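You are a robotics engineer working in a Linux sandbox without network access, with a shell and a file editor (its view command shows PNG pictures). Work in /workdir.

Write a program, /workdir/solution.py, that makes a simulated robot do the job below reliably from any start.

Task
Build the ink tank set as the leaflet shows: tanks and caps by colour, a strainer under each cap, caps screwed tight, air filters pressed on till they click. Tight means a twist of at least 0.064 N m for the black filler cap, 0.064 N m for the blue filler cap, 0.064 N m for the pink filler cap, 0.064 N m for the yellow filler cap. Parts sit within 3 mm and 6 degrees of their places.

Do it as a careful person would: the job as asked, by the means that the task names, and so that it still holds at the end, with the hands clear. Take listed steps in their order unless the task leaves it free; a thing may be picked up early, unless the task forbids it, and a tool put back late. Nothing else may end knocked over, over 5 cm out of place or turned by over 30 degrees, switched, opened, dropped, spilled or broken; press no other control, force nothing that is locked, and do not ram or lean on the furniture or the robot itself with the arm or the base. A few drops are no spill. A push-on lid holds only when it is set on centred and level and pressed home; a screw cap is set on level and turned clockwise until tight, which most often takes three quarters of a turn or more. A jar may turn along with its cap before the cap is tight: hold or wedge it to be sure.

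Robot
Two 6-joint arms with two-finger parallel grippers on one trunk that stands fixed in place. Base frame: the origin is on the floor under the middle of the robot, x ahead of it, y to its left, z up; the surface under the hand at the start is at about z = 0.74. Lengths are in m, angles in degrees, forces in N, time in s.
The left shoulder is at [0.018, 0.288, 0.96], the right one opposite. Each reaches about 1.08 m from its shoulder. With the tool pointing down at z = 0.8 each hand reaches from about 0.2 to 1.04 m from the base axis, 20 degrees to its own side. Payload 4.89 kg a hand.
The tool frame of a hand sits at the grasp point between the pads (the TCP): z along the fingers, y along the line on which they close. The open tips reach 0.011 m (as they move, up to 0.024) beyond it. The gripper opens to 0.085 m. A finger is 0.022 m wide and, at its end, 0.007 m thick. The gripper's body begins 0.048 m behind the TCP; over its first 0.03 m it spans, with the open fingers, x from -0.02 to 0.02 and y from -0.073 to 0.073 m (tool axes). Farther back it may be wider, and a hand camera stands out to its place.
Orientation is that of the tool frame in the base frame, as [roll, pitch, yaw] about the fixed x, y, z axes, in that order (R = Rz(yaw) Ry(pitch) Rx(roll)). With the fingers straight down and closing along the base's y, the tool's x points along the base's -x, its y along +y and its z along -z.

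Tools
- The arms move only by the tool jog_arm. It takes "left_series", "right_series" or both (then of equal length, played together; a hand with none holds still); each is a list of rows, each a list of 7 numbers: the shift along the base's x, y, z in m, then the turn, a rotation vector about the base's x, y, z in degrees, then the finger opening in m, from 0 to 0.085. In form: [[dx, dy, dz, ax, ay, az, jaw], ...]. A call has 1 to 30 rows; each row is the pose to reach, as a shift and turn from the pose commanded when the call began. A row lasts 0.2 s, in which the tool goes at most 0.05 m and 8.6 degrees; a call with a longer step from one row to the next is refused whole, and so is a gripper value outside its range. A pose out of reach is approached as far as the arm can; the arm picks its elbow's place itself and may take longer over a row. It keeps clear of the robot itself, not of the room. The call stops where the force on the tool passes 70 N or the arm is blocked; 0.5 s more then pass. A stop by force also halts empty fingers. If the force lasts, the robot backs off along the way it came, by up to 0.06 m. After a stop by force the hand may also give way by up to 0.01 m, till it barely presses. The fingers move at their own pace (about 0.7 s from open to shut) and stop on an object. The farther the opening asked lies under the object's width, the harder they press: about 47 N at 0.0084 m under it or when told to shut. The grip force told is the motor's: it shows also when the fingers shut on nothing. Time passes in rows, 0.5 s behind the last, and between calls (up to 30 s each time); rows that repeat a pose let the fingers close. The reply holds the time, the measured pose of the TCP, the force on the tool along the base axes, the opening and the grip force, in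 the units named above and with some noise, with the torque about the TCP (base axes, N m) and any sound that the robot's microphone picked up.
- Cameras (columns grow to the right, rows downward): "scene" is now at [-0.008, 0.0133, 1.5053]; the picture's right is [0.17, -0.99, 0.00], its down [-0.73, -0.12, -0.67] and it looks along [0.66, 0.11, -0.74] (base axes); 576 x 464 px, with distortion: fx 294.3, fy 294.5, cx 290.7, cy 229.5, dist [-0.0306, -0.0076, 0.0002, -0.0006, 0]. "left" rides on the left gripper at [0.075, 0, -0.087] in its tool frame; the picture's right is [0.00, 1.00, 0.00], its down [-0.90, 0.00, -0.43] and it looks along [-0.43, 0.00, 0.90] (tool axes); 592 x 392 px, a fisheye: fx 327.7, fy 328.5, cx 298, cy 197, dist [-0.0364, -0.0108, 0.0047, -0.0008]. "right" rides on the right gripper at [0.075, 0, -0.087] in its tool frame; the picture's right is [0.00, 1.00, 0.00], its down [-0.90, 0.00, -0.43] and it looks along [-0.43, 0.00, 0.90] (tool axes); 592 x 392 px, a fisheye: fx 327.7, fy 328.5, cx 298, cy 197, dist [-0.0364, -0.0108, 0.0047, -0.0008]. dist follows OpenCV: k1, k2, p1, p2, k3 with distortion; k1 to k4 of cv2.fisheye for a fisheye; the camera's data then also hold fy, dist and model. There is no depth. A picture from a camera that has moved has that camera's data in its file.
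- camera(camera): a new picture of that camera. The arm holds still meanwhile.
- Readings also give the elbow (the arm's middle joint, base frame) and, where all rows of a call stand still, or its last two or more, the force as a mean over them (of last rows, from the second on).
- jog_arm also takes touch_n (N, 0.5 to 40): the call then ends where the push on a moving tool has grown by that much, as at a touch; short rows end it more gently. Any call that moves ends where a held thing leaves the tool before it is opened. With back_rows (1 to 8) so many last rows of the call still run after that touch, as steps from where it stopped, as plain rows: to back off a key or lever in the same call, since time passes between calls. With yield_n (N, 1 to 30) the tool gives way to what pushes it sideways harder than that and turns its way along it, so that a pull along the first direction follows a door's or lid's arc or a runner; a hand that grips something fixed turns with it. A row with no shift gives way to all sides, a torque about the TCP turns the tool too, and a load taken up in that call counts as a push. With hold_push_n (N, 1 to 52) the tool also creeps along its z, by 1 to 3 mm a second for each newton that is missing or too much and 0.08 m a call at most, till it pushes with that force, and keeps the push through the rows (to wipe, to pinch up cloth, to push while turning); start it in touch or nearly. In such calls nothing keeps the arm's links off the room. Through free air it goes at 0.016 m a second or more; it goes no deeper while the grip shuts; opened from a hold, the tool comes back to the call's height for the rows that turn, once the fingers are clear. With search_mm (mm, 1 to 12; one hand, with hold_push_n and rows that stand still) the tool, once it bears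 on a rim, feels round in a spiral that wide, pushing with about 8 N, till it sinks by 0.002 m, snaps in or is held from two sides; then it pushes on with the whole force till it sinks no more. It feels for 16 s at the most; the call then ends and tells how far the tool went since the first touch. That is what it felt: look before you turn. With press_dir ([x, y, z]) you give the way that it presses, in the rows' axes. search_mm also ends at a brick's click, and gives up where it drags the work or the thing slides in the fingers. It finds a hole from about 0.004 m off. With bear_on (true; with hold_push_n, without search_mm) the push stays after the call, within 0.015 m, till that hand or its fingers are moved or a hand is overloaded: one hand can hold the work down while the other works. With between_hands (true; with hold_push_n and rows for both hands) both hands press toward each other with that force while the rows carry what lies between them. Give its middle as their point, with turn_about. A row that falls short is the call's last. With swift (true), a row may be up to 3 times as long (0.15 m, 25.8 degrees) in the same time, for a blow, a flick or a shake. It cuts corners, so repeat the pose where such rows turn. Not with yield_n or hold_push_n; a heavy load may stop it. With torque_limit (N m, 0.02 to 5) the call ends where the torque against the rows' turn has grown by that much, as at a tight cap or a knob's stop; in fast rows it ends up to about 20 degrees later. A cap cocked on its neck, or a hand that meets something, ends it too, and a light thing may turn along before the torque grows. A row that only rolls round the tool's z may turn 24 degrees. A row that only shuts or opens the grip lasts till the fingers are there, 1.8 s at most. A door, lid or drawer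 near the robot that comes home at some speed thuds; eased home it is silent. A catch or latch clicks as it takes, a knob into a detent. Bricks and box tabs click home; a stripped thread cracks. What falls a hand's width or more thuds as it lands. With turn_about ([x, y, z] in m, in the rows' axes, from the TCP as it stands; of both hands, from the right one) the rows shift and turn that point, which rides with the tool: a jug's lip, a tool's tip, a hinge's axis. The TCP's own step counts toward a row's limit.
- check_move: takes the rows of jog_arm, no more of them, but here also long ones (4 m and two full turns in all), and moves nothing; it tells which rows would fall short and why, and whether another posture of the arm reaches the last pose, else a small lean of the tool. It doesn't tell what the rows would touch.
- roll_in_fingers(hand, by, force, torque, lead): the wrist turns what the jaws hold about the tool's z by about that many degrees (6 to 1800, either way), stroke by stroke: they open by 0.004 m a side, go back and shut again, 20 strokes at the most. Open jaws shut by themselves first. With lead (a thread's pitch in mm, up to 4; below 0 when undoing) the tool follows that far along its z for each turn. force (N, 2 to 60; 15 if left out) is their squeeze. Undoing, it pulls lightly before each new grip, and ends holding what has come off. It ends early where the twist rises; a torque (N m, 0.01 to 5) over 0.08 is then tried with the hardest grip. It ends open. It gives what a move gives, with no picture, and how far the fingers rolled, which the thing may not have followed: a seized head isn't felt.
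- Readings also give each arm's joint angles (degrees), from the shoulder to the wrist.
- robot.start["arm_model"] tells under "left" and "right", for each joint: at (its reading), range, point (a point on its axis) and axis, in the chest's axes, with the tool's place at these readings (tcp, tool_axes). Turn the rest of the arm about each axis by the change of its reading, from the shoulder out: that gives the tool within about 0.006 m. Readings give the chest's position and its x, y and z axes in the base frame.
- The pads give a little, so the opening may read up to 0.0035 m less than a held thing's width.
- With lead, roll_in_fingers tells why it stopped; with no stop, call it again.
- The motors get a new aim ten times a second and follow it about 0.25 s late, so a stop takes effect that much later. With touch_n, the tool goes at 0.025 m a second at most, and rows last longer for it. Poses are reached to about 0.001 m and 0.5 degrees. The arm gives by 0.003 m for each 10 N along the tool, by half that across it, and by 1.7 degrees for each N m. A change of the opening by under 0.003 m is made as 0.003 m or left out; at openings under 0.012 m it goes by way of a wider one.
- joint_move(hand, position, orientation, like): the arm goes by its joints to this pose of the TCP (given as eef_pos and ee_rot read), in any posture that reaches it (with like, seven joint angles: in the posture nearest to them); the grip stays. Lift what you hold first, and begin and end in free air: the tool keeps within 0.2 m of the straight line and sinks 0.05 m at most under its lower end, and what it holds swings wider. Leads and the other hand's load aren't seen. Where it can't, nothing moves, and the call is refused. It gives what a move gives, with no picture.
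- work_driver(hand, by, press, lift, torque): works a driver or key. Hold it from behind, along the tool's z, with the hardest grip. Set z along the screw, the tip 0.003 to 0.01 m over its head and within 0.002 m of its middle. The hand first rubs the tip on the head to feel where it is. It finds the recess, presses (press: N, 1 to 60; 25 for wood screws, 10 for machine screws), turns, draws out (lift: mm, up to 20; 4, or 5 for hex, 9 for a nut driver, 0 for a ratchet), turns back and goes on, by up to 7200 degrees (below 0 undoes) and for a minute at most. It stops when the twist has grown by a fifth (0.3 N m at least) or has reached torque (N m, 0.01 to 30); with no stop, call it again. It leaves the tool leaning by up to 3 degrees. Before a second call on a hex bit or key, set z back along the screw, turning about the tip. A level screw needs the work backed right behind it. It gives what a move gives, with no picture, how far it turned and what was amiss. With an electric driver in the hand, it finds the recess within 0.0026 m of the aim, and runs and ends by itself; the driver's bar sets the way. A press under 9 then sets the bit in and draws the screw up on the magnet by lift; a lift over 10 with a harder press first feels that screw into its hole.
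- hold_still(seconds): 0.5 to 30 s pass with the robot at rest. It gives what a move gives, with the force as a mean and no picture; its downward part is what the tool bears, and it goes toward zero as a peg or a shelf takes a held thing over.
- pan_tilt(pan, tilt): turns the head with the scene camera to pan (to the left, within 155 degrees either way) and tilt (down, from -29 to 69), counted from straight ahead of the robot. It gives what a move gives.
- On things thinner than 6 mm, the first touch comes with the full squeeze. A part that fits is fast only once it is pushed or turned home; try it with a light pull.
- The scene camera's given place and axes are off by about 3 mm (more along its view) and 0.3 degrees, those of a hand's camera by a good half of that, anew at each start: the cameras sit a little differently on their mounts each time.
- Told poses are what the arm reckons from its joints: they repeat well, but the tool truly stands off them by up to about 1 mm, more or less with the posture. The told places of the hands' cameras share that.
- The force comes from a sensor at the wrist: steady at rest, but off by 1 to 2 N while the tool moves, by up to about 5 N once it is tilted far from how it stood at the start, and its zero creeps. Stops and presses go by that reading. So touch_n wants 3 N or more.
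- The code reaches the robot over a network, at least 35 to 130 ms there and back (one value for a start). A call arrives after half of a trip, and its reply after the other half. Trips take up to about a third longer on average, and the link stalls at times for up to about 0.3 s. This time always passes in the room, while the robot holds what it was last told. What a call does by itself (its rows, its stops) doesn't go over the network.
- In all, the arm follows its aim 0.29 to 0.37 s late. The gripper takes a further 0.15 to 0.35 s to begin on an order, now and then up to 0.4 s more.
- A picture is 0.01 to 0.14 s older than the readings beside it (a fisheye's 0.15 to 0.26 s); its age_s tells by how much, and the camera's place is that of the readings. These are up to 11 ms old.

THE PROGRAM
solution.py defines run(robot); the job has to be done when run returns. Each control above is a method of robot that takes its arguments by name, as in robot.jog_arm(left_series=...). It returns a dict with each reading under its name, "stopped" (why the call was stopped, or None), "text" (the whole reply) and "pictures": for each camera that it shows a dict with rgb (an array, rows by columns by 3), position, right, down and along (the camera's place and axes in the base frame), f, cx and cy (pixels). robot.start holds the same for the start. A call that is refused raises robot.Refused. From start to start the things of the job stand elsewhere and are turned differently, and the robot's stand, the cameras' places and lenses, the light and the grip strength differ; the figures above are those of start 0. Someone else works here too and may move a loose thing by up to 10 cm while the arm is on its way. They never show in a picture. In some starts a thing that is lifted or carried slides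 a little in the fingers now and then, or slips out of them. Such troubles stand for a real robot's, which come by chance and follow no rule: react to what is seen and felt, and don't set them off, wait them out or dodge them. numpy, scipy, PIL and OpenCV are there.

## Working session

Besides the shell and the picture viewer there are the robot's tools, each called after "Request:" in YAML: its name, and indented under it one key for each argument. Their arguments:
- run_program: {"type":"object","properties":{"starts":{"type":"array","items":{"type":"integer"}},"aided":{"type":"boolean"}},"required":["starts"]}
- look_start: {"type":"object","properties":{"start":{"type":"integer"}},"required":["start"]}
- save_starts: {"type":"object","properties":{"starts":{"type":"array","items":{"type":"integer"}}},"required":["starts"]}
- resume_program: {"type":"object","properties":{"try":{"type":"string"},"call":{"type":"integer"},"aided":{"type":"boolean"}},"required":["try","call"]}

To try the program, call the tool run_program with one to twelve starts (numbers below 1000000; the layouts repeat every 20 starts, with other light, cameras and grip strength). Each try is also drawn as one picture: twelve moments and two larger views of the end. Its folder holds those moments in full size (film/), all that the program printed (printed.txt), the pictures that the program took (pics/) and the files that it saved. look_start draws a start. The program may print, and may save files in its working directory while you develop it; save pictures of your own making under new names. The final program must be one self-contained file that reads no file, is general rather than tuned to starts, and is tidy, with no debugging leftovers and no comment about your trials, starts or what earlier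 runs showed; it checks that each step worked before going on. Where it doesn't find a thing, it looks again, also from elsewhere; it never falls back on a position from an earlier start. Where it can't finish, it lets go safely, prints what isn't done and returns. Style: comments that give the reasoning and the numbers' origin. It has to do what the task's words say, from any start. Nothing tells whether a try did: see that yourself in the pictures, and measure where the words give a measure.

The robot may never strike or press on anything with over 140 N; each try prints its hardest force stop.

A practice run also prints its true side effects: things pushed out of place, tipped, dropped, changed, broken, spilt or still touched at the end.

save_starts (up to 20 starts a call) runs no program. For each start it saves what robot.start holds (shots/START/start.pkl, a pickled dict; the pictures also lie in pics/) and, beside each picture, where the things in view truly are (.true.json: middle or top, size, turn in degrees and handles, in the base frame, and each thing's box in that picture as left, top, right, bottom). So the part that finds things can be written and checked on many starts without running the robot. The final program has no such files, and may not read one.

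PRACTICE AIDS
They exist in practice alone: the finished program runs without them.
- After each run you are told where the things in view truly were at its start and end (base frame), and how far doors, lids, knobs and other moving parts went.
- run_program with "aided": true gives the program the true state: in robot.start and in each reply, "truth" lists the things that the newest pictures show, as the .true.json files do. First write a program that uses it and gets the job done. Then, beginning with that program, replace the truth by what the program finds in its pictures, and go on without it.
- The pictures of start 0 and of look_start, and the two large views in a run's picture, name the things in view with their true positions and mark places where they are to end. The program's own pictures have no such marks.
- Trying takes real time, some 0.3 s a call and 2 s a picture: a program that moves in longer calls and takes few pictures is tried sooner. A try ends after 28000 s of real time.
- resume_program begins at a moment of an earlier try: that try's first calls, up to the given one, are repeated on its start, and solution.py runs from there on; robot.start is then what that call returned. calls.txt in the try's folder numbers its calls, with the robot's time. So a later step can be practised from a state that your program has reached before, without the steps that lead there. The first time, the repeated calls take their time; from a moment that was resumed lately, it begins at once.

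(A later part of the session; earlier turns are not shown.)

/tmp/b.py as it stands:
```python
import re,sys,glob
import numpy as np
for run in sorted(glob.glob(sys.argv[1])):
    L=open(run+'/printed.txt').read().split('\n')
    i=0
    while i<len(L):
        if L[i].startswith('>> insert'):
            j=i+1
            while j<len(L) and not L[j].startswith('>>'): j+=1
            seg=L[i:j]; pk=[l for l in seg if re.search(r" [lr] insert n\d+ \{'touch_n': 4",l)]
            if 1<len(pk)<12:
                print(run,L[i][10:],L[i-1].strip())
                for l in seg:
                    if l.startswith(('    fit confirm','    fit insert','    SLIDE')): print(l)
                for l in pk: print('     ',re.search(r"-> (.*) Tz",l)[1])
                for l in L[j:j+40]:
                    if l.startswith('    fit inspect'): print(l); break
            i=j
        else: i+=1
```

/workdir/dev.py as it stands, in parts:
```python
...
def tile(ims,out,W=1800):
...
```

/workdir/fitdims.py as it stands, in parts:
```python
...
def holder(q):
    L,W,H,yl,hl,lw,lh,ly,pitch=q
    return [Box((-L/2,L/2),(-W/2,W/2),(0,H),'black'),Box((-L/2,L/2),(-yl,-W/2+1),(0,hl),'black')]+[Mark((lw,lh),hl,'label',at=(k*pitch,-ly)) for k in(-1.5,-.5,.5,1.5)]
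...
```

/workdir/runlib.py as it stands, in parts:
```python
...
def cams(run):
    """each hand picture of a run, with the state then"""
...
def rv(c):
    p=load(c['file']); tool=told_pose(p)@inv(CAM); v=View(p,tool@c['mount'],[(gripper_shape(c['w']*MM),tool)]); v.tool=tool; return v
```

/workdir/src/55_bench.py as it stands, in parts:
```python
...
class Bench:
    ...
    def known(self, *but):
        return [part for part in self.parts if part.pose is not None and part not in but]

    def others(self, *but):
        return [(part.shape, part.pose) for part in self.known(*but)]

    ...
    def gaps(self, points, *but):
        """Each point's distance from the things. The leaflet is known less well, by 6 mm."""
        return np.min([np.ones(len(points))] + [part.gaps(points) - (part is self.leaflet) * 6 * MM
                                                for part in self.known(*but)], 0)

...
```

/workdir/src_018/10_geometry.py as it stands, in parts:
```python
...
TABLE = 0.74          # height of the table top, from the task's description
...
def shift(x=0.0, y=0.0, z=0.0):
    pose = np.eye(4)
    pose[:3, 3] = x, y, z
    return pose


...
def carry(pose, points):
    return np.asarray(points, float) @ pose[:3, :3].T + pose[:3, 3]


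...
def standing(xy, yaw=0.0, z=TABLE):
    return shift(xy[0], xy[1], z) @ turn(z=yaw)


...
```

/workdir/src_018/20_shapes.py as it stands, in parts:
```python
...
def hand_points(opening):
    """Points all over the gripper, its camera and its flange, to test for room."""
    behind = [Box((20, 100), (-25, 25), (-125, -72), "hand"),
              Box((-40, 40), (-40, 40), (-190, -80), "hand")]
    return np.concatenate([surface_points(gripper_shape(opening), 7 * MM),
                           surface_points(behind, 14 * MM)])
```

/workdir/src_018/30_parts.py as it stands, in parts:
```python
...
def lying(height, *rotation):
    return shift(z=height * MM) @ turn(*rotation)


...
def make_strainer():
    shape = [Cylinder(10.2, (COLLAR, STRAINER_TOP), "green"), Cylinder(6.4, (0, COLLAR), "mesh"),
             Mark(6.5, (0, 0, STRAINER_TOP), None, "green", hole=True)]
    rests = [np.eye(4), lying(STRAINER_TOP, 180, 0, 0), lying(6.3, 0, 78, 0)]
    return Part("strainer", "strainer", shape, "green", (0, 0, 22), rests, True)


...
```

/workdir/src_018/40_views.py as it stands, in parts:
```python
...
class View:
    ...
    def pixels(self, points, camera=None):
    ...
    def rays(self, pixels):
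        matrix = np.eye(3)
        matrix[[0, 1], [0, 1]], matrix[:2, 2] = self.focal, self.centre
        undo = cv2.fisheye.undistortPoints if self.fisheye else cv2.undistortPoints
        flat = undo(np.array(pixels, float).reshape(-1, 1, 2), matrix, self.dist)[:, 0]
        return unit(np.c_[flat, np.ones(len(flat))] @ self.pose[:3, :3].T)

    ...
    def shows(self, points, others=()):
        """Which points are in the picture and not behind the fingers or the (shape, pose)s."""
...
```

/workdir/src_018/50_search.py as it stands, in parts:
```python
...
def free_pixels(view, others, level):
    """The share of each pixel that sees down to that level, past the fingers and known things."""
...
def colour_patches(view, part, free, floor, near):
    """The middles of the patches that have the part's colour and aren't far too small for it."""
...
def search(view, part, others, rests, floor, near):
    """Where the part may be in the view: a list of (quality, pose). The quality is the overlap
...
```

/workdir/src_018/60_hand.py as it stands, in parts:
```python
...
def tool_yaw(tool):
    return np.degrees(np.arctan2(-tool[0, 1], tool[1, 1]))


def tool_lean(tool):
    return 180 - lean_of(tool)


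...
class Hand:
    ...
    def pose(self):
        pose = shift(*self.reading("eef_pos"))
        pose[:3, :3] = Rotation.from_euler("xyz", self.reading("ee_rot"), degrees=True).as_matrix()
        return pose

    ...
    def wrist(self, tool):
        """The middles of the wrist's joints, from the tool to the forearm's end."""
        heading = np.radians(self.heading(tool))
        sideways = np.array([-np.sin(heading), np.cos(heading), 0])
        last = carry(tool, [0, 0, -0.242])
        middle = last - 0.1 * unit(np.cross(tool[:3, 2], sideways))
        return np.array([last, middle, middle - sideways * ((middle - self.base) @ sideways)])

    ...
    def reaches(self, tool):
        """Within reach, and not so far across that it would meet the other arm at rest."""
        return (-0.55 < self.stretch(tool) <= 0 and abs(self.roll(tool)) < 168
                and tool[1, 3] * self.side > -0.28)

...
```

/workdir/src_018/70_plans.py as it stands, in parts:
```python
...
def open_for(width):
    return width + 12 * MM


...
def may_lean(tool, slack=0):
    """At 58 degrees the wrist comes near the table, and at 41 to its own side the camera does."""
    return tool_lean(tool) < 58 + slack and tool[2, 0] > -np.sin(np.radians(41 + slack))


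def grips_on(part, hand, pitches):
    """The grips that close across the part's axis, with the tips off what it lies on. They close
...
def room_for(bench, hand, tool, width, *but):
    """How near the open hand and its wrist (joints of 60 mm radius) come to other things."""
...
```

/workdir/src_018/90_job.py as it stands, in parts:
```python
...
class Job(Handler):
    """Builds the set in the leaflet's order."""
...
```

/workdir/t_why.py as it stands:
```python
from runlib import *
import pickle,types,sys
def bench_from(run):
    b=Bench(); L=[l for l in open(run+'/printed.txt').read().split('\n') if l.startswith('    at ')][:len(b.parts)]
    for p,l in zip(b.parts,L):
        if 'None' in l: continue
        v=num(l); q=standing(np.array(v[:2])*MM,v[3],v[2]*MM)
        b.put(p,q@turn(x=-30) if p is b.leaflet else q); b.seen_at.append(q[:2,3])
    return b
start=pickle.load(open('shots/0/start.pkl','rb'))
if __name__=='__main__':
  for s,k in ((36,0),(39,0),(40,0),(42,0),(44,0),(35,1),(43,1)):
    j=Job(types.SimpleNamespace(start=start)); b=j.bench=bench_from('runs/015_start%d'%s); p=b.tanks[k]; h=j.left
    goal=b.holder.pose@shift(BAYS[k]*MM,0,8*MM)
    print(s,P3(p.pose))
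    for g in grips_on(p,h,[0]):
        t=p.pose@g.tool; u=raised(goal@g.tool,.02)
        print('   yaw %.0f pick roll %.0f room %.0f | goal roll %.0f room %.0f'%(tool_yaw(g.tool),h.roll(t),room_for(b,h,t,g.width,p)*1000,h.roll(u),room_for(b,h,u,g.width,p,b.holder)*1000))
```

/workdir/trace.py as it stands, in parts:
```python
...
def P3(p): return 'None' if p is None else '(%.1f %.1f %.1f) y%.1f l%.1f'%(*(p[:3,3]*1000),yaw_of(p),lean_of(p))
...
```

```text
truly, at the start (base frame, m): tank holder middle [0.662, 0.178, 0.754], turned -21.0 degrees; black ink tank middle [0.661, 0.59, 0.786], turned 139.0 degrees; ink strainer middle [0.917, -0.023, 0.752], turned 168.0 degrees; blue ink tank middle [0.545, 0.31, 0.786], turned 5.0 degrees; ink strainer middle [0.713, -0.2, 0.752], turned 56.0 degrees; pink ink tank middle [0.818, 0.548, 0.786], turned 161.0 degrees; ink strainer middle [0.72, -0.117, 0.752], turned -167.0 degrees; yellow ink tank middle [0.574, 0.419, 0.786], turned 71.0 degrees; ink strainer middle [0.973, -0.135, 0.752], turned 115.0 degrees; tank cover plate middle [0.714, 0.428, 0.754], turned -101.0 degrees; black filler cap middle [0.629, -0.17, 0.752], turned -170.0 degrees; air filter middle [0.702, 0.047, 0.75], turned 41.0 degrees; blue filler cap middle [0.533, -0.258, 0.752], turned -164.0 degrees; air filter middle [0.652, -0.051, 0.75], turned -113.0 degrees; pink filler cap middle [0.549, 0.048, 0.752], turned -42.0 degrees; air filter middle [0.673, -0.097, 0.75], turned -87.0 degrees
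truly, at the end (base frame, m): tank holder middle [0.662, 0.178, 0.754], turned -21.0 degrees; black ink tank middle [0.593, 0.214, 0.794], turned -21.0 degrees; blue ink tank middle [0.642, 0.196, 0.794], turned -21.0 degrees; pink ink tank middle [0.69, 0.177, 0.794], turned -21.0 degrees; yellow ink tank middle [0.739, 0.159, 0.794], turned -21.0 degrees; tank cover plate middle [0.666, 0.186, 0.82], turned -21.0 degrees; black filler cap middle [0.589, 0.204, 0.838], turned -72.0 degrees; air filter middle [0.6, 0.231, 0.834], turned 126.0 degrees; blue filler cap middle [0.638, 0.186, 0.838], turned -49.0 degrees; air filter middle [0.648, 0.213, 0.834], turned -13.0 degrees; pink filler cap middle [0.686, 0.166, 0.838], turned 58.0 degrees; air filter middle [0.697, 0.193, 0.834], turned 12.0 degrees; yellow filler cap middle [0.735, 0.148, 0.838], turned 77.0 degrees; air filter middle [0.745, 0.175, 0.834], turned -61.0 degrees; cover rest middle [0.714, 0.428, 0.746], turned -101.0 degrees
.7) y-20.9 l0.1
    fit insert 1.00/20 [ 0.6  -0.24 -0.    0.    0.    0.  ] (738.7 157.5 748.0) y-20.9 l0.0
  #481 r1639 t993 l travel<insert n2  -> (745.4 173.4 892.2) y69.1 l0.2 F[ 0.1 -0.2  0.4] Tz0.020 w17.6/10.2 g32 
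  #482 r1641 t995 l travel<insert n7 {'touch_n': 6} -> (745.4 173.4 867.0) y69.1 l0.2 F[ 0.3 -0.7  0.3] Tz0.010 w17.6/10.2 g33 
  #483 r1648 t998 l insert n13 {'touch_n': 4} -> (745.1 173.5 857.1) y69.1 l0.2 F[ 0.6 -0.4  2.2] Tz0.020 w17.6/10.2 g33 ['stopped in row 12 (left hand']
  #484 r1652 t1000 l set_jaw<let_go<insert n3  -> (745.1 173.4 857.1) y69.1 l0.2 F[ 0.5 -0.6  1.1] Tz0.020 w30.0/29.6 g0 
  #485 r1652 t1001 l rise<insert n2  -> (745.1 173.4 892.3) y69.1 l0.2 F[0.5 0.  0. ] Tz-0.010 w30.0/29.6 g0 
>> feel ['left', '', ''] cpu 92
  #486 r1653 t1002 l travel<feel<click n2  -> (745.1 174.5 893.5) y69.1 l0.2 F[ 0.5 -0.2  0.2] Tz-0.020 w0.0/0.0 g33 
  #487 r1655 t1004 l travel<feel<click n5 {'touch_n': 6} -> (745.5 174.3 878.3) y69.1 l0.2 F[1.2 0.1 0.4] Tz0.020 w0.0/0.0 g33 
  #488 r1659 t1007 l feel<click n15 {'touch_n': 4} -> (745.4 174.2 869.4) y69.1 l0.1 F[0.  0.3 1.3] Tz0.030 w0.0/0.0 g34 ['stopped in row 11 (left hand']
  #489 r1665 t1008 l feel<click n5 {'hold_push_n': 18} -> (745.7 174.2 868.6) y69.1 l0.4 F[-1.7  1.5 17.5] Tz0.020 w0.0/0.0 g35 
  #490 r1672 t1010 l feel<click n5 {'hold_push_n': 28} -> (746.6 174.0 867.9) y69.1 l0.6 F[-2.4  2.  26.8] Tz0.020 w0.0/0.0 g34 
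  #491 r1679 t1012 l feel<click n5 {'hold_push_n': 38} -> (746.1 174.4 867.2) y69.1 l0.8 F[-3.6 -0.1 37.7] Tz0.030 w0.0/0.0 g34 ['heard: snap']
  #492 r1683 t1013 l rise<feel<click n2  -> (744.4 175.1 883.7) y69.1 l0.1 F[ 0.8 -0.1  0.2] Tz-0.010 w0.0/0.0 g34 
  #493 r1683 t1014 l rise<feel<click n1  -> (746.4 175.1 892.7) y69.1 l0.1 F[ 0.4 -0.5 -0.4] Tz-0.010 w0.0/0.0 g33 
    height -0.8
>> inspect ['left', 'air filter'] cpu 93
  #494 r1685 t1016 l travel<view_set<inspect n4  -> (752.7 193.1 892.2) y69.0 l0.4 F[ 0.3 -0.3  0.3] Tz0.010 w0.0/0.0 g34 
  #495 l cam look<look<view_set r1685
    fit confirm<sight<view_set 0.76/1211 [ 0.06 -0.02 -0.46 -0.16  0.07 -0.04] (665.4 185.7 739.5) y-21.0 l0.2
    fit inspect 0.96/72 [-0.9   0.08  0.02 -0.03 -0.08  0.  ] (744.5 174.4 824.0) y-21.0 l0.1
>> free_hands [] cpu 93
  #496 r1689 t1020 l withdraw n15  -> (469.8 600.1 1080.2) y0.0 l0.4 F[ 0.8 -0.4  0.4] Tz0.010 w0.0/0.0 g33 
  #497 r1690 t1021 r withdraw n2  -> (469.9 -600.4 1079.9) y0.4 l0.2 F[-0.3 -0.3  0.4] Tz0.000 w32.3/32.0 g0 
END real 1690 cpu 93 calls 497

start 68: the program ran to its end; ended at 1082 s after 533 calls; force stops 0; side effects: none; picture: runs/019_start68/film.png
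truly, at the start (base frame, m): tank holder middle [0.747, 0.236, 0.754], turned 63.0 degrees; black ink tank middle [0.604, 0.484, 0.786], turned 20.0 degrees; ink strainer middle [0.923, 0.01, 0.752], turned -139.0 degrees; blue ink tank middle [0.601, 0.277, 0.786], turned -132.0 degrees; ink strainer middle [0.827, -0.047, 0.753], turned -92.0 degrees; pink ink tank middle [0.72, 0.608, 0.786], turned 149.0 degrees; ink strainer middle [0.773, -0.12, 0.752], turned 115.0 degrees; yellow ink tank middle [0.749, 0.43, 0.786], turned -169.0 degrees; ink strainer middle [0.915, -0.145, 0.752], turned 22.0 degrees; tank cover plate middle [0.868, 0.494, 0.754], turned -106.0 degrees; black filler cap middle [0.745, 0.028, 0.752], turned -91.0 degrees; air filter middle [0.731, -0.046, 0.75], turned 113.0 degrees; blue filler cap middle [0.588, -0.194, 0.752], turned -11.0 degrees; air filter middle [0.693, -0.047, 0.75], turned -18.0 degrees; pink filler cap middle [0.593, 0.121, 0.752], turned 125.0 degrees; air filter middle [0.696, -0.127, 0.75], turned -74.0 degrees
truly, at the end (base frame, m): tank holder middle [0.747, 0.236, 0.754], turned 63.0 degrees; black ink tank middle [0.704, 0.171, 0.794], turned 63.0 degrees; blue ink tank middle [0.728, 0.217, 0.794], turned 63.0 degrees; pink ink tank middle [0.751, 0.263, 0.794], turned 63.0 degrees; yellow ink tank middle [0.775, 0.309, 0.794], turned 63.0 degrees; tank cover plate middle [0.739, 0.24, 0.82], turned 63.0 degrees; black filler cap middle [0.714, 0.166, 0.838], turned -103.0 degrees; air filter middle [0.712, 0.225, 0.834], turned 116.0 degrees; blue filler cap middle [0.737, 0.211, 0.838], turned 6.0 degrees; air filter middle [0.688, 0.179, 0.834], turned -15.0 degrees; pink filler cap middle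 [0.761, 0.258, 0.838], turned 117.0 degrees; air filter middle [0.735, 0.271, 0.834], turned -72.0 degrees; yellow filler cap middle [0.785, 0.304, 0.838], turned -142.0 degrees; air filter middle [0.759, 0.318, 0.834], turned -17.0 degrees
ook<look<view_set r1711
    fit confirm<sight<view_set 0.74/847 [-0.04 -0.1   0.05 -0.36 -0.06 -0.  ] (739.5 239.5 740.0) y63.0 l0.4
    fit insert 0.60/20 [ 0.65  0.32 -0.    0.    0.    0.  ] (774.9 309.7 748.0) y63.0 l0.0
  #517 r1713 t1055 l travel<insert n2  -> (758.5 317.8 892.1) y-27.0 l0.2 F[ 0.6 -0.1  0.3] Tz0.030 w17.3/10.2 g34 
  #518 r1715 t1057 l travel<insert n7 {'touch_n': 6} -> (757.9 318.4 866.8) y-27.0 l0.4 F[ 0.4 -0.4  0.3] Tz0.030 w17.3/10.2 g34 
  #519 r1724 t1061 l insert n13 {'touch_n': 4} -> (758.1 317.7 856.7) y-27.0 l0.4 F[ 0.5 -0.1  1. ] Tz0.000 w17.3/10.2 g34 ['stopped in row 13 (left hand']
  #520 r1727 t1062 l set_jaw<let_go<insert n3  -> (758.1 317.7 856.7) y-27.0 l0.4 F[0.4 0.  0.5] Tz0.000 w29.3/29.3 g0 
  #521 r1728 t1063 l rise<insert n2  -> (758.5 317.7 892.1) y-27.0 l0.1 F[ 0.2 -0.1 -0.2] Tz0.010 w29.3/29.3 g0 
>> feel ['left', '', ''] cpu 99
  #522 r1729 t1065 l travel<feel<click n2  -> (758.6 317.5 892.9) y-27.0 l0.1 F[ 0.2 -0.6 -0.8] Tz0.010 w0.0/0.0 g34 
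  #523 r1730 t1067 l travel<feel<click n5 {'touch_n': 6} -> (759.6 317.8 878.3) y-27.0 l0.1 F[0.2 0.5 0.1] Tz0.040 w0.0/0.0 g34 
  #524 r1735 t1070 l feel<click n15 {'touch_n': 4} -> (759.4 317.8 868.3) y-27.0 l0.1 F[0.  0.4 0.8] Tz0.020 w0.0/0.0 g34 ['stopped in row 12 (left hand']
  #525 r1743 t1072 l feel<click n5 {'hold_push_n': 18} -> (759.9 317.7 867.4) y-27.0 l0.4 F[-2.1  0.6 17.5] Tz0.010 w0.0/0.0 g35 
  #526 r1750 t1073 l feel<click n5 {'hold_push_n': 28} -> (759.9 318.1 866.6) y-27.0 l0.4 F[-4.   1.1 27.6] Tz0.010 w0.0/0.0 g35 ['heard: snap']
  #527 r1754 t1074 l rise<feel<click n2  -> (758.7 318.1 885.9) y-27.0 l0.1 F[ 0.5  0.3 -0.1] Tz-0.010 w0.0/0.0 g34 
  #528 r1754 t1075 l rise<feel<click n1  -> (760.2 318.2 892.0) y-27.0 l0.1 F[ 0.6 -0.1 -0.6] Tz-0.020 w0.0/0.0 g34 
    height -1.4
>> inspect ['left', 'air filter'] cpu 99
  #529 r1755 t1077 l travel<view_set<inspect n4  -> (776.5 308.6 892.2) y-27.0 l0.1 F[-0.7  0.2  0. ] Tz0.020 w0.0/0.0 g34 
  #530 l cam look<look<view_set r1756
    fit confirm<sight<view_set 0.83/959 [ 0.29  0.34 -0.01 -0.2  -0.18 -0.04] (739.3 239.9 740.0) y63.0 l0.3
    fit inspect 0.99/76 [-0.27  0.23  0.31 -0.13 -0.02  0.  ] (758.4 318.1 824.3) y63.0 l0.1
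>> free_hands [] cpu 99
  #531 r1759 t1081 l withdraw n12  -> (469.5 599.6 1079.7) y-0.0 l0.2 F[-0.8 -0.7 -0.1] Tz0.000 w0.0/0.0 g35 
  #532 r1760 t1082 r withdraw n2  -> (469.8 -599.9 1079.7) y-0.1 l0.2 F[-0.4 -0.1  0.2] Tz0.000 w30.0/29.5 g0 
END real 1760 cpu 99 calls 532
```

```bash
cd /workdir && export OMP_NUM_THREADS=1 OPENBLAS_NUM_THREADS=1 && python3 summ.py runs/019_* 2>&1 | cut -c1-330 | grep -v '^ *$' | grep -v 'p1: L[0-9]* relocate$' | grep -v -E '^( [a-z]{3}:1)+$'; python3 /tmp/b.py 'runs/019_*' | cut -c1-200 | head -40
```

```text
== runs/019_start54 END real 1507 cpu 480 calls 339
        at strainer None
  black tank 0 t26 p1: L85 SLIDE (0.2 0.3 76.3) [  0.6  -0.1 179.8]
  strainer 3 t398 p0: L333 find; L334 survey; L397 !the strainer can't be found; L399 find; L400 survey; L463 !the strainer can't be found; L465 find; L466 survey; ...15 more; L859 !the strainer can't be found; L860 Stopped: the strainer can't be found
== runs/019_start55 END real 2005 cpu 118 calls 638
 tan:4
  blue tank 1 t114 p1: L121 SLIDE (16.4 1.1 82.9) [ 22.9   0.4 178.3]; L124 !the blue tank has turned in the fingers
  cover plate t253 p1: L248 SLIDE (0.3 0.7 20.7) [ -0.7   0.3 180. ]
  strainer 0 t315 p1: L290 !the strainer slipped out of the fingers
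  strainer 3 t502 p1: L425 find; L430 relocate; L469 relocate; L502 SLIDE (-16.5 -1.4 36.3) [  70.8   -0.4 -165.2]
  air filter 0 t967 p1: L773 !the air filter isn't where it was; L791 !the air filter slipped out of the fingers
  air filter 2 t1125 p1: L892 find; L897 relocate; L918 relocate
  air filter 3 t1259 p1: L979 find
== runs/019_start56 END real 1809 cpu 100 calls 539
  air filter 3 t1004 p5: L737 relocate; L769 SLIDE (-2.2 0.1 33.8) [-0.   0.4  0. ]
== runs/019_start57 END real 1596 cpu 92 calls 459
== runs/019_start58 END real 1686 cpu 97 calls 492
  cover plate t212 p1: L180 !the cover plate slipped out of the fingers; L184 find
== runs/019_start59 END real 1593 cpu 98 calls 465
== runs/019_start60 END real 1728 cpu 101 calls 485
  strainer 0 t279 p1: L215 !the strainer isn't where it was
  strainer 3 t386 p1: L305 find
== runs/019_start61 END real 1682 cpu 92 calls 512
 tan:2 tan:1 tan:1
  blue cap 1 t514 p1: L404 relocate; L436 SLIDE (-5.5 -0.2 35.0) [ -0.2 -19.4  -0. ]
  yellow cap 3 t725 p1: L590 SLIDE (0.3 0.1 27.4) [ -0.2 -10.   -0. ]; L593 !the yellow cap has turned in the fingers
== runs/019_start62 END real 1608 cpu 91 calls 482
  black tank 0 t27 p1: L85 SLIDE (0.3 0.3 67.1) [  1.1   0.1 179.7]
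  strainer 0 t274 p1: L232 !the strainer isn't where it was
  strainer 1 t314 p1: L294 SLIDE (0.2 0.3 44.3) [-0.2  0.9 -0. ]
== runs/019_start63 END real 561 cpu 123 calls 53
  black tank 0 t26 p0: L69 !the black tank slipped out of the fingers; L73 find; L78 relocate; L79 !no hand can get at the black tank; L81 find; L86 relocate; L87 !no hand can get at the black tank; L89 find; ...13 more; L127 !no hand can get at the black tank; L128 Stopped: no hand can get at the black tank
== runs/019_start64 END real 1690 cpu 93 calls 497
== runs/019_start68 END real 1760 cpu 99 calls 532
  blue cap 1 t546 p1: L444 !the blue cap isn't where it was; L448 find; L454 relocate
  air filter 3 t992 p1: L758 relocate; L790 SLIDE (-1.6 1.0 34.3) [-0.1  0.7 -0. ]
runs/019_start55 ['left', 'black tank', '', 0] cpu 70 held (-0.3 0.9 66.5) [-0.3 -0.2 -0. ] ref (-0.0 0.8 66.9) [-0.2  0.3 -0. ]
    fit confirm<sight<view_set 0.86/206 [-1.25 -0.52  0.11 -0.12  0.02  0.26] (725.4 184.2 740.1) y-168.9 l0.1
      (801.7 198.7 831.5) y-169.1 l0.3 F[ 0.2 -1.   0.6]
      (800.1 200.0 834.5) y-168.6 l0.5 F[0.1 0.4 0.4]
      (801.1 201.0 834.6) y-169.0 l0.2 F[1.2 0.1 0.1]
      (801.4 198.8 814.5) y-169.0 l0.2 F[-0.1  0.4  0.9]
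    fit inspect 1.00/233 [-0.28 -0.04 -0.04  0.17 -0.35 -0.02] (801.3 198.7 748.0) y-169.0 l0.4
runs/019_start56 ['left', 'air filter', '', 3] cpu 99 held (-0.1 0.2 31.2) [-0. -0.  0.] ref (-0.6 0.2 31.7) [ 0.1 -1.   0. ]
    fit confirm<sight<view_set 0.82/841 [-0.34 -0.15 -0.26  0.01  0.14 -0.13] (619.8 187.5 739.7) y-1.0 l0.1
    fit insert 0.45/20 [ 0.19  1.25 -0.    0.    0.    0.  ] (698.0 187.4 748.0) y-1.0 l0.0
      (698.1 204.6 861.8) y-91.0 l0.1 F[-0.4 -0.4  0.5]
      (697.0 204.1 862.3) y-91.0 l0.1 F[-0.6  0.1  0.6]
      (697.1 205.1 862.1) y-91.0 l0.1 F[-0.2 -0.2  0.3]
      (697.7 203.0 862.1) y-91.0 l0.1 F[-0.5 -0.1  0.1]
      (698.6 205.3 856.4) y-91.0 l0.1 F[-0.7  0.2  0.4]
    fit inspect 1.00/77 [-0.62 -0.14  0.18 -0.19 -0.04  0.  ] (698.3 205.3 824.2) y-0.9 l0.2
runs/019_start61 ['left', 'black tank', '', 0] cpu 63 held (-1.1 -0.1 66.4) [ 0.2 -0.2  0.3] ref (-1.1 -0.2 66.8) [0.3 0.1 0.3]
    fit confirm<sight<view_set 0.84/214 [-0.4   0.    0.08 -0.11  0.02  0.13] (584.6 128.5 740.1) y108.5 l0.1
      (609.3 53.8 831.4) y108.6 l0.1 F[ 0.2  0.  -0.6]
      (608.3 54.1 814.2) y108.6 l0.4 F[ 0.6 -0.1  0.5]
    fit inspect 0.97/207 [ 0.09  0.11 -0.25 -0.16 -0.03 -0.  ] (608.5 54.4 747.8) y108.4 l0.2
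```

```bash
cd /workdir && sed -n 50,85p runs/019_start63/printed.txt | cut -c1-200; ls runs/019_start63/pics | tr '\n' ' '
```

```text
  #24 r435 t65 l spin<calibrate n5  -> (803.9 206.1 879.2) y93.8 l0.1 F[-0.4 -0.7  0. ] Tz0.030 w85.1/85.0 g0 
  #25 r436 t66 l calibrate n2  -> (803.9 206.1 879.2) y93.8 l0.1 F[ 0.  -0.7  0.2] Tz0.030 w85.1/85.0 g0 
  #26 l cam look<calibrate r437
    fit calibrate 0.77/1203 [ 0.09  0.04  0.01 -0.06  0.   -0.06] (804.1 206.1 740.0) y54.4 l0.1
    mount [0.00013, -0.90207, -0.43159, 0.07465, 1.0, 0.00064, -0.00103, -0.00063, 0.0012, -0.43159, 0.90207, -0.08704]
>> pick ['black tank', ''] cpu 69
  #27 r441 t70 l travel<pick<fetch n11  -> (660.4 513.8 886.7) y100.6 l0.1 F[ 0.  -0.1 -0.1] Tz0.020 w68.5/68.0 g0 
  #28 r442 t72 l travel<pick<fetch n6 {'touch_n': 6} -> (660.4 513.5 861.7) y100.6 l0.2 F[-0.1  0.6  0.3] Tz0.040 w68.5/68.0 g0 
  #29 l cam look<pick<fetch r443
    fit confirm<sight<pick 1.00/253 [ 0.34 -0.13 -0.18 -0.05 -0.06  0.06] (660.5 513.4 739.8) y100.6 l0.1
  #30 r444 t73 l pick<fetch n1  -> (660.4 513.5 861.9) y100.6 l0.2 F[-0.2  0.5  0.3] Tz0.040 w68.5/68.0 g0 
  #31 r446 t76 l pick<fetch n15 {'touch_n': 5} -> (660.4 513.5 805.7) y100.6 l0.1 F[-0.5  0.6  0.5] Tz0.050 w68.5/68.0 g0 
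  #32 r449 t79 l set_jaw<pick<fetch n3  -> (660.4 513.5 806.0) y100.6 l0.2 F[0.1 0.9 0.2] Tz0.050 w56.0/50.0 g25 
  #33 l cam look<pick<fetch r450
    fit fit_in_fingers<pick<fetch 0.96/166 [ 0.09  0.11 -0.44 -0.07  0.2   0.01] (660.4 513.5 739.4) y100.6 l0.3
  #34 r452 t80 l pick<fetch n2  -> (660.7 513.3 825.3) y100.6 l0.2 F[ 0.2  0.4 -0.7] Tz0.010 w56.0/50.0 g24 
    held (0.4 0.1 66.2) [0.1 0.2 0. ] ref (0.2 0.0 66.6) [0.1 0.4 0. ]
>> insert ['left', 'black tank', '', 0] cpu 69
  #35 r454 t82 l travel<view_set<insert n17  -> (689.0 447.6 908.5) y91.4 l0.2 F[-0.7  0.7 -0.3] Tz0.020 w50.4/50.0 g0 ['stopped in row 5 (left hand): the held thing left the tool; the commanded pose 
Again, since the black tank slipped out of the fingers
>> free_hands [] cpu 70
  #36 r455 t83 l set_jaw<let_go<free_hands n3  -> (689.3 447.2 908.4) y91.4 l0.2 F[-0.9  0.9  0. ] Tz0.020 w62.4/62.4 g0 
  #37 r455 t84 l rise<free_hands n1  -> (689.3 447.1 908.4) y91.4 l0.2 F[-0.4  1.  -0.2] Tz0.020 w62.4/62.4 g0 
>> find ['black tank'] cpu 70
  #38 r458 t88 l travel<find<fetch n13  -> (688.8 447.4 1000.3) y14.7 l15.0 F[ 1.3 -0.5  0.8] Tz-0.010 w85.1/85.0 g0 
  #39 l cam look<look<find r459
>> locate [''] cpu 70
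    at black tank (684.3 500.0 768.0) y98.4 l90.0
>> relocate ['black tank'] cpu 79
Again, since no hand can get at the black tank
>> free_hands [] cpu 80
>> find ['black tank'] cpu 80
  #40 r477 t100 l travel<find<fetch n5  -> (684.7 499.7 999.7) y19.6 l15.0 F[ 1.3 -0.6  1.1] Tz-0.030 w85.1/85.0 g0 
  #41 l cam look<look<find r478
>> locate [''] cpu 80
    at black tank (684.0 500.4 768.0) y98.0 l90.0
000_left.json 000_left.png 000_right.json 000_right.png 000_scene.json 000_scene.png 004_right.json 004_right.png 005_scene.json 005_scene.png 007_right.json 007_right.png 009_right.json 009_right.png 013_left.json 013_left.png 015_left.json 015_left.png 018_left.json 018_left.png 020_left.json 020_left.png 022_left.json 022_left.png 025_left.json 025_left.png 028_left.json 028_left.png 032_left.json 032_left.png 036_left.json 036_left.png 041_left.json 041_left.png 048_left.json 048_left.png 051_left.json 051_left.png 054_left.json 054_left.png 057_left.json 057_left.png 060_left.json 060_left.png 063_left.json 063_left.png 066_left.json 066_left.png 
```

View /workdir/runs/019_start63/pics/051_left.png

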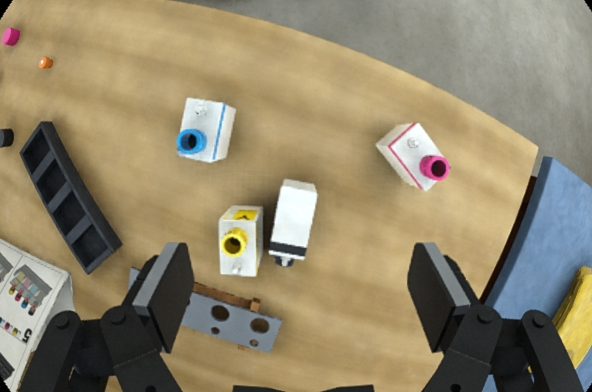

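```bash
cd /workdir && export OMP_NUM_THREADS=1 OPENBLAS_NUM_THREADS=1 && cat > t63.py <<'E'
from t_why import *
j=Job(types.SimpleNamespace(start=start)); b=j.bench=bench_from('runs/019_start63')
p=b.tanks[0]; j.errand=j.left,b.holder.pose@shift(-.078,0,.008)
for sgn in (90,-90):
  p.pose=standing((.684,.5004),98.0)@lying(28,sgn,0,0)
  if carry(p.pose,[0,0,.046])[0]<.7: continue
  for q in b.tanks[1:]+[b.plate]: print(q.name,P3(q.pose),'gap %.0f'%(q.gaps(carry(p.pose,p.hull)).min()*1000))
  for h in j.hands:
    for g in grips_on(p,h,range(-150,151,10)):
      t=p.pose@g.tool
      if not h.reaches(t): continue
      pts=carry(t,hand_points(round(open_for(g.width),3))); w=h.wrist(t)
      near=min(b.known(p),key=lambda q:q.gaps(pts).min())
      print(h.name,'yaw %.0f lean %.0f z %.0f rights %d room %.0f (%s %.0f) wrist %.0f'%(tool_yaw(t),tool_lean(t),t[2,3]*1e3,may_lean(g.tool),room_for(b,h,t,g.width,p)*1e3,near.name,near.gaps(pts).min()*1e3,(b.gaps(w,p).min()-.06)*1e3))
E
python3 t63.py | head -70
```

```text
blue tank (661.8 392.7 740.0) yaw 97.10 lean 0.00 gap 69
pink tank (613.8 599.4 740.0) yaw 152.20 lean 0.00 gap 81
yellow tank (756.6 463.2 740.0) yaw -74.00 lean 0.00 gap 7
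cover plate (881.1 435.5 752.0) yaw -88.50 lean 0.00 gap 74
left yaw 8 lean 40 z 777 rights 0 room -16 (yellow tank -16) wrist 66
left yaw 8 lean 30 z 778 rights 0 room -17 (yellow tank -17) wrist 87
left yaw 8 lean 20 z 779 rights 0 room -16 (yellow tank -16) wrist 108
left yaw 8 lean 10 z 779 rights 0 room -17 (yellow tank -17) wrist 128
left yaw 8 lean 0 z 779 rights 0 room -16 (yellow tank -16) wrist 127
left yaw 8 lean 10 z 779 rights 0 room -16 (yellow tank -16) wrist 111
left yaw -172 lean 20 z 786 rights 0 room -13 (yellow tank -13) wrist 103
left yaw 8 lean 40 z 784 rights 0 room -16 (yellow tank -16) wrist 73
left yaw 8 lean 30 z 785 rights 0 room -17 (yellow tank -17) wrist 94
left yaw 8 lean 20 z 786 rights 0 room -16 (yellow tank -16) wrist 114
left yaw 8 lean 10 z 786 rights 0 room -16 (yellow tank -16) wrist 134
left yaw 8 lean 0 z 786 rights 0 room -13 (yellow tank -13) wrist 134
left yaw 8 lean 10 z 786 rights 0 room -13 (yellow tank -13) wrist 118
left yaw 8 lean 20 z 786 rights 0 room -13 (yellow tank -13) wrist 103
left yaw -172 lean 40 z 791 rights 0 room -8 (yellow tank -8) wrist 79
left yaw -172 lean 30 z 792 rights 0 room -9 (yellow tank -9) wrist 93
left yaw -172 lean 20 z 793 rights 0 room -9 (yellow tank -9) wrist 109
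left yaw 8 lean 40 z 791 rights 0 room -15 (yellow tank -15) wrist 79
left yaw 8 lean 30 z 792 rights 0 room -14 (yellow tank -14) wrist 100
left yaw 8 lean 20 z 793 rights 0 room -13 (yellow tank -13) wrist 121
left yaw 8 lean 10 z 793 rights 0 room -9 (yellow tank -9) wrist 140
left yaw 8 lean 0 z 793 rights 0 room -9 (yellow tank -9) wrist 141
left yaw 8 lean 10 z 793 rights 0 room -9 (yellow tank -9) wrist 125
left yaw 8 lean 20 z 793 rights 0 room -9 (yellow tank -9) wrist 109
left yaw 8 lean 30 z 792 rights 0 room -9 (yellow tank -9) wrist 93
left yaw 8 lean 40 z 791 rights 0 room -8 (yellow tank -8) wrist 79
```

```bash
cd /workdir && export OMP_NUM_THREADS=1 OPENBLAS_NUM_THREADS=1 && cat > t54.py <<'E'
from t_why import *
run='runs/019_start54'; b=bench_from(run)
F=sorted(glob.glob(f'{run}/pics/*.png'),key=lambda f:int(f.split('/')[-1].split('_')[0]))[3:12]
p=make_strainer(); ims=[]; T=np.array([.958,-.184,.76])
for f in F:
    v=lv(f)
    if not v.fisheye: continue
    px=v.pixels(T); print(f[-13:],px,v.shows(T[None]))
    if not v.shows(T[None])[0]: continue
    oth=b.others(*b.strainers)
    free=free_pixels(v,oth,TABLE+.018)
    print('  patches',[np.round(x).tolist() for x in colour_patches(v,p,free,TABLE,None)])
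    print('  ',[('%.2f'%q,P3(t)[:14]) for q,t in search(v,p,oth,p.rests[:1],TABLE,None)])
    x,y=px.astype(int); c=v.rgb.clip(0,255).astype(np.uint8)[max(0,y-25):y+25,max(0,x-50):x+70,::-1]; g=(v.colours['green']*255).astype(np.uint8)[max(0,y-25):y+25,max(0,x-50):x+70]
    ims+=[cv2.resize(c,None,fx=6,fy=6,interpolation=cv2.INTER_NEAREST),cv2.resize(np.dstack([g]*3),None,fx=6,fy=6,interpolation=cv2.INTER_NEAREST)]
tile(ims,'v/m.png',1500)
E
python3 t54.py; sed -n 112,160p runs/019_start55/printed.txt | cut -c1-215
```

```text
004_right.png [334.7  384.02] [False]
007_right.png [359.34 343.53] [False]
009_right.png [241.32 358.7 ] [False]
/013_left.png [ 10.68 328.14] [False]
/015_left.png [ -8.23 293.39] [False]
/018_left.png [ 41.07 310.16] [False]
/020_left.png [121.42 336.09] [False]
/022_left.png [141.53 369.42] [False]
    fit fit_in_fingers<look<view_set 0.25/231 [-0.31  0.3  -4.36 -0.29 -0.44  0.02] (823.8 201.4 859.5) y-169.2 l14.0
    fit fit_in_fingers<look<view_set 0.20/237 [-0.48  0.2  -1.82 -0.24 -1.89  0.01] (823.4 201.4 856.0) y-169.3 l12.6
    fit fit_in_fingers<look<view_set 0.32/183 [ 1.09  0.26  0.89 -0.25  2.79 -0.13] (827.1 202.0 870.3) y-169.4 l17.3
    fit fit_in_fingers<look<view_set 0.14/236 [ -1.38   0.37 -12.22  -0.25  -2.11   0.07] (820.9 200.7 858.2) y-169.2 l12.4
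    fit fit_in_fingers<look<view_set 0.34/155 [-0.79 -0.43 -4.02 -0.09 -1.47 -0.05] (794.3 196.7 865.4) y-169.2 l17.0
    fit fit_in_fingers<look<view_set 0.34/186 [-0.15 -0.54 -3.37 -0.22 -0.04 -0.05] (793.8 196.8 860.2) y-169.2 l15.6
    fit fit_in_fingers<look<view_set 0.67/249 [ 1.1  -0.66 -7.13 -0.44  0.43 -0.22] (791.6 196.5 850.9) y-169.4 l15.1
    fit fit_in_fingers<look<view_set 0.35/152 [ 2.99 -0.44 -1.83 -0.06  1.5  -0.05] (797.2 197.2 868.5) y-169.2 l14.0
    fit fit_in_fingers<look<view_set 0.42/190 [-2.05  0.63 -8.26 -0.04 -3.11  0.04] (788.7 194.6 861.0) y-169.1 l18.6
    SLIDE blue tank (-0.6 0.5 66.0) [  0.1  -0.3 179.5] -> (16.4 1.1 82.9) [ 22.9   0.4 178.3]
    fit confirm<sight<view_set 0.46/224 [ 0.74 -6.71  0.05 -0.07  0.02 -5.4 ] (722.4 190.1 740.0) y-174.4 l0.1
    fit confirm<sight<view_set 0.89/191 [-10.4   -5.7    0.06  -0.06   0.    -5.32] (733.6 191.3 740.1) y-174.3 l0.1
Again, since the blue tank has turned in the fingers
>> free_hands [] cpu 72
>> set_down ['left'] cpu 72
  #63 r506 t135 l set_down<free_hands n10  -> (729.9 359.9 886.9) y6.3 l14.8 F[ 0.   0.1 -1.3] Tz-0.010 w56.3/50.0 g24 
  #64 l cam look<look<set_down r506
  #65 r508 t137 l travel<set_down<free_hands n3  -> (701.1 356.7 859.4) y6.2 l14.8 F[ 0.   0.1 -1. ] Tz0.010 w56.3/50.0 g23 
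  #66 r510 t139 l travel<set_down<free_hands n7 {'touch_n': 6} -> (701.2 356.6 834.2) y6.2 l14.8 F[-0.4  0.8 -0.2] Tz-0.030 w56.3/50.0 g23 
  #67 r513 t142 l set_down<free_hands n15 {'touch_n': 4} -> (701.6 356.7 825.2) y6.3 l14.8 F[-0.4  1.2  0.9] Tz-0.040 w56.3/50.0 g23 ['stopped in row 11 (left hand']
  #68 r515 t144 l set_jaw<let_go<set_down n3  -> (701.6 356.7 825.2) y6.3 l14.8 F[-0.5  1.3  0. ] Tz-0.030 w68.0/68.3 g0 
  #69 r516 t145 l rise<set_down<free_hands n3  -> (700.8 356.5 887.2) y6.3 l14.8 F[-0.3  0.4 -0.7] Tz-0.030 w68.0/68.3 g0 
>> pick ['blue tank', ''] cpu 73
  #70 r517 t146 l travel<pick<fetch n3  -> (705.8 357.9 889.8) y6.8 l0.2 F[0.4 0.  0.5] Tz0.020 w68.0/68.0 g0 
  #71 r518 t149 l travel<pick<fetch n7 {'touch_n': 6} -> (705.7 357.9 862.1) y6.8 l0.2 F[ 0.2 -0.3  0.4] Tz0.020 w68.0/68.0 g0 
  #72 l cam look<pick<fetch r519
    fit confirm<sight<pick 0.99/292 [-0.26  0.66 -0.03  0.24 -0.19  0.26] (706.3 357.4 740.0) y-173.1 l0.3
  #73 r520 t150 l pick<fetch n1  -> (707.0 358.0 862.1) y6.8 l0.4 F[-1.1  0.2 -0.1] Tz0.010 w68.0/68.0 g0 
  #74 r522 t153 l pick<fetch n15 {'touch_n': 5} -> (705.9 357.7 806.5) y6.8 l0.5 F[0.4 0.  0.8] Tz0.000 w68.0/68.0 g0 
  #75 r525 t156 l set_jaw<pick<fetch n3  -> (706.9 357.9 806.8) y6.8 l0.5 F[ 0.1 -0.1 -0.1] Tz0.010 w56.0/50.0 g23 
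  #76 l cam look<pick<fetch r526
    fit fit_in_fingers<pick<fetch 0.98/181 [-0.23 -0.52 -0.31  0.19 -0.46  0.04] (706.5 358.1 739.7) y-173.1 l0.8
  #77 r527 t157 l pick<fetch n2  -> (706.2 357.8 826.2) y6.8 l0.5 F[ 0.2  0.2 -0.9] Tz0.010 w56.0/50.0 g23 
    held (-0.4 0.8 66.8) [ -0.3   0.1 179.9] ref (-0.1 0.6 67.1) [  0.4  -0.2 179.9]
>> insert ['left', 'blue tank', '', 1] cpu 73
  #78 r531 t160 l travel<view_set<insert n11  -> (818.9 198.7 934.6) y5.8 l0.1 F[ 0.3  0.5 -1.3] Tz-0.010 w56.0/50.0 g23 
  #79 l cam look<look<view_set r532
    fit confirm<sight<view_set 0.90/329 [-0.47  0.32  0.06  0.05  0.08  0.3 ] (734.1 191.0 740.1) y-174.0 l0.1
  #80 r533 t162 l travel<insert n4  -> (759.8 193.1 917.1) y5.8 l0.2 F[ 0.   0.4 -0.6] Tz0.010 w56.0/50.0 g23 
  #81 r538 t166 l travel<insert n17 {'touch_n': 6} -> (759.8 192.7 839.1) y5.8 l0.1 F[-0.1  0.4  0.4] Tz0.010 w56.0/50.0 g22 
  #82 r545 t172 l insert n25 {'touch_n': 4} -> (759.5 193.3 814.9) y5.8 l0.3 F[-0.2 -0.3  1.2] Tz0.000 w56.0/50.0 g23 ['stopped in row 25 (left hand']
  #83 r546 t173 l set_jaw<let_go<insert n3  -> (759.5 193.3 814.9) y5.8 l0.3 F[ 0.   0.3 -0.4] Tz0.000 w68.0/68.0 g0 
  #84 r547 t175 l rise<insert n3  -> (759.5 193.5 885.3) y5.8 l0.2 F[ 0.5  0.5 -0.3] Tz0.020 w68.0/68.0 g0 
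>> inspect ['left', 'blue tank'] cpu 73
  #85 r549 t179 l travel<view_set<inspect n15  -> (762.5 173.8 885.3) y-83.8 l0.3 F[0.8 1.1 0.2] Tz0.010 w68.0/68.0 g0 
  #86 l cam look<look<view_set r550
    fit confirm<sight<view_set 0.84/889 [-0.06 -0.68  0.04 -0.28 -0.08 -0.22] (734.1 191.7 740.0) y-174.2 l0.3
    fit inspect 0.99/272 [ 0.33  0.75 -0.34  0.   -0.3  -0.03] (759.7 193.5 747.7) y-174.3 l0.3
>> install ['pink tank', 2] cpu 73Traceback (most recent call last):
  File "/workdir/t54.py", line 16, in <module>
    tile(ims,'v/m.png',1500)
    ~~~~^^^^^^^^^^^^^^^^^^^^
  File "/workdir/dev.py", line 24, in tile
    rows.append(cur); H=[max(i.shape[0] for i in r) for r in rows]
                         ~~~^^^^^^^^^^^^^^^^^^^^^^^
ValueError: max() iterable argument is empty
```

View /workdir/v/m.png

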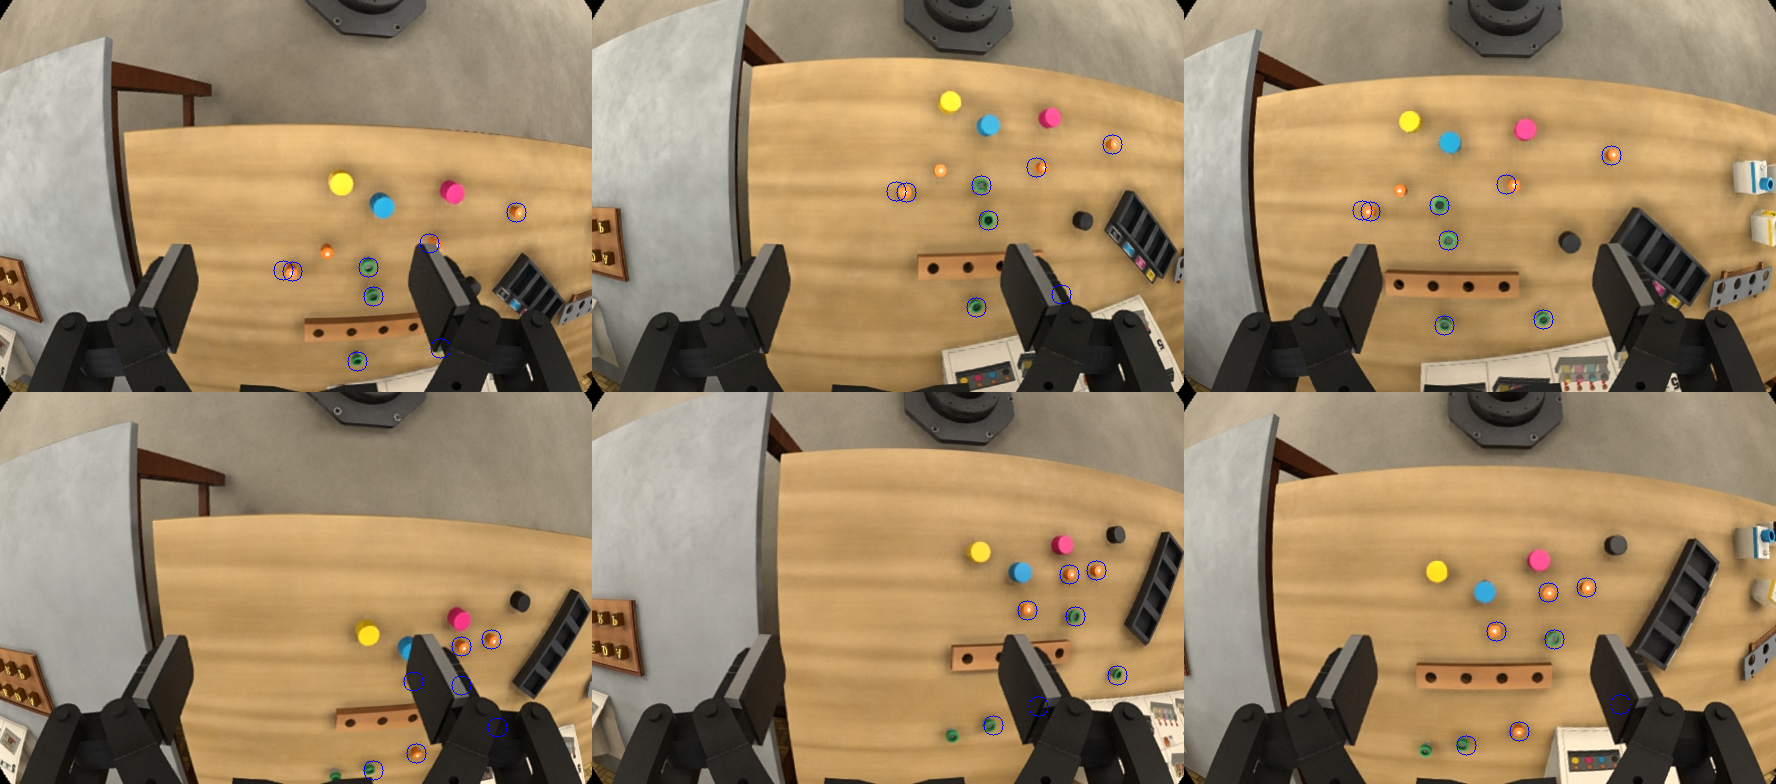

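```bash
cd /workdir && export OMP_NUM_THREADS=1 OPENBLAS_NUM_THREADS=1 && cat > t_mask.py <<'E'
from t_why import *
run='runs/019_start54'; C=cams(run); ims=[]; seen=set()
C+=cams('runs/019_start57')
for c in C:
    k=round(c['w']/6)
    if k in seen or c['loaded']: continue
    seen.add(k); v=rv(c)
    h,w=v.rgb.shape[:2]; px=np.stack(np.meshgrid(np.arange(w),np.arange(h)),-1).reshape(-1,2)
    pts=v.eye+v.rays(px)*.3; m=v.shows(pts).reshape(h,w).astype(np.uint8)
    im=(255*(v.rgb.clip(0,255)/255)**.6).astype(np.uint8)[:,:,::-1].copy()
    im[cv2.morphologyEx(m,cv2.MORPH_GRADIENT,np.ones((2,2),np.uint8))>0]=(0,0,255); cv2.putText(im,'%.0f'%c['w'],(10,200),0,1,(255,0,0),2); ims.append(im[160:])
tile(ims[:9],'v/m.png',1800)
E
python3 t_mask.py; sed -n 95,111p runs/019_start55/printed.txt | cut -c1-250
```

```text
    fit confirm<sight<pick 0.98/293 [ 0.7  -3.44 -0.05  0.34 -0.19 -0.67] (629.4 326.9 739.9) y99.0 l0.3
  #56 r486 t120 l pick<fetch n1  -> (629.6 327.2 862.2) y-81.3 l0.1 F[ 0.  -0.4  0.5] Tz0.010 w68.0/68.0 g0 
  #57 r488 t124 l pick<fetch n15 {'touch_n': 5} -> (629.9 326.8 805.9) y-81.3 l0.1 F[-0.4  0.2 -0.3] Tz0.020 w68.0/68.0 g0 
  #58 r490 t126 l set_jaw<pick<fetch n3  -> (629.8 326.8 806.0) y-81.3 l0.1 F[-0.2  0.4  0.1] Tz0.010 w56.0/50.0 g23 
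  #59 l cam look<pick<fetch r491
    fit fit_in_fingers<pick<fetch 0.97/178 [-0.44 -0.51 -0.41  0.18 -0.48  0.21] (630.0 326.6 739.5) y99.2 l0.8
  #60 r493 t127 l pick<fetch n2  -> (629.6 326.8 826.4) y-80.9 l0.4 F[ 0.  -0.4 -1.3] Tz-0.020 w56.3/50.0 g21 
    held (-0.6 0.5 66.0) [  0.1  -0.3 179.5] ref (-0.4 0.3 66.5) [  0.8  -0.6 179.5]
>> insert ['left', 'blue tank', '', 1] cpu 71
  #61 r498 t131 l travel<view_set<insert n17  -> (808.3 198.3 934.2) y10.3 l0.2 F[-0.3  0.1 -1.2] Tz-0.010 w56.3/50.0 g23 
  #62 l cam look<look<view_set r500
    fit fit_in_fingers<look<view_set 0.15/181 [ 1.39  0.39  0.11 -0.18  0.31  0.01] (807.3 198.2 867.9) y-169.2 l0.2
    fit fit_in_fingers<look<view_set 0.20/188 [ 0.97  0.4   2.26 -0.24  0.85  0.01] (807.7 198.4 864.0) y-169.2 l0.3
    fit fit_in_fingers<look<view_set 0.53/250 [ 12.57  -0.05  -5.46  -0.14 -10.68  -0.2 ] (796.2 196.6 850.4) y-169.4 l11.2
    fit fit_in_fingers<look<view_set 0.09/169 [ 2.67  0.37  3.93 -0.24  5.22 -0.01] (811.9 199.1 871.7) y-169.2 l4.7
    fit fit_in_fingers<look<view_set 0.23/184 [ 1.11  0.31 -2.59 -0.11 -5.54 -0.03] (801.6 197.3 865.2) y-169.3 l6.1
    fit fit_in_fingers<look<view_set 0.33/233 [-4.51  0.21  1.75 -0.25  6.65 -0.02] (826.3 201.9 872.5) y-169.3 l21.1
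```

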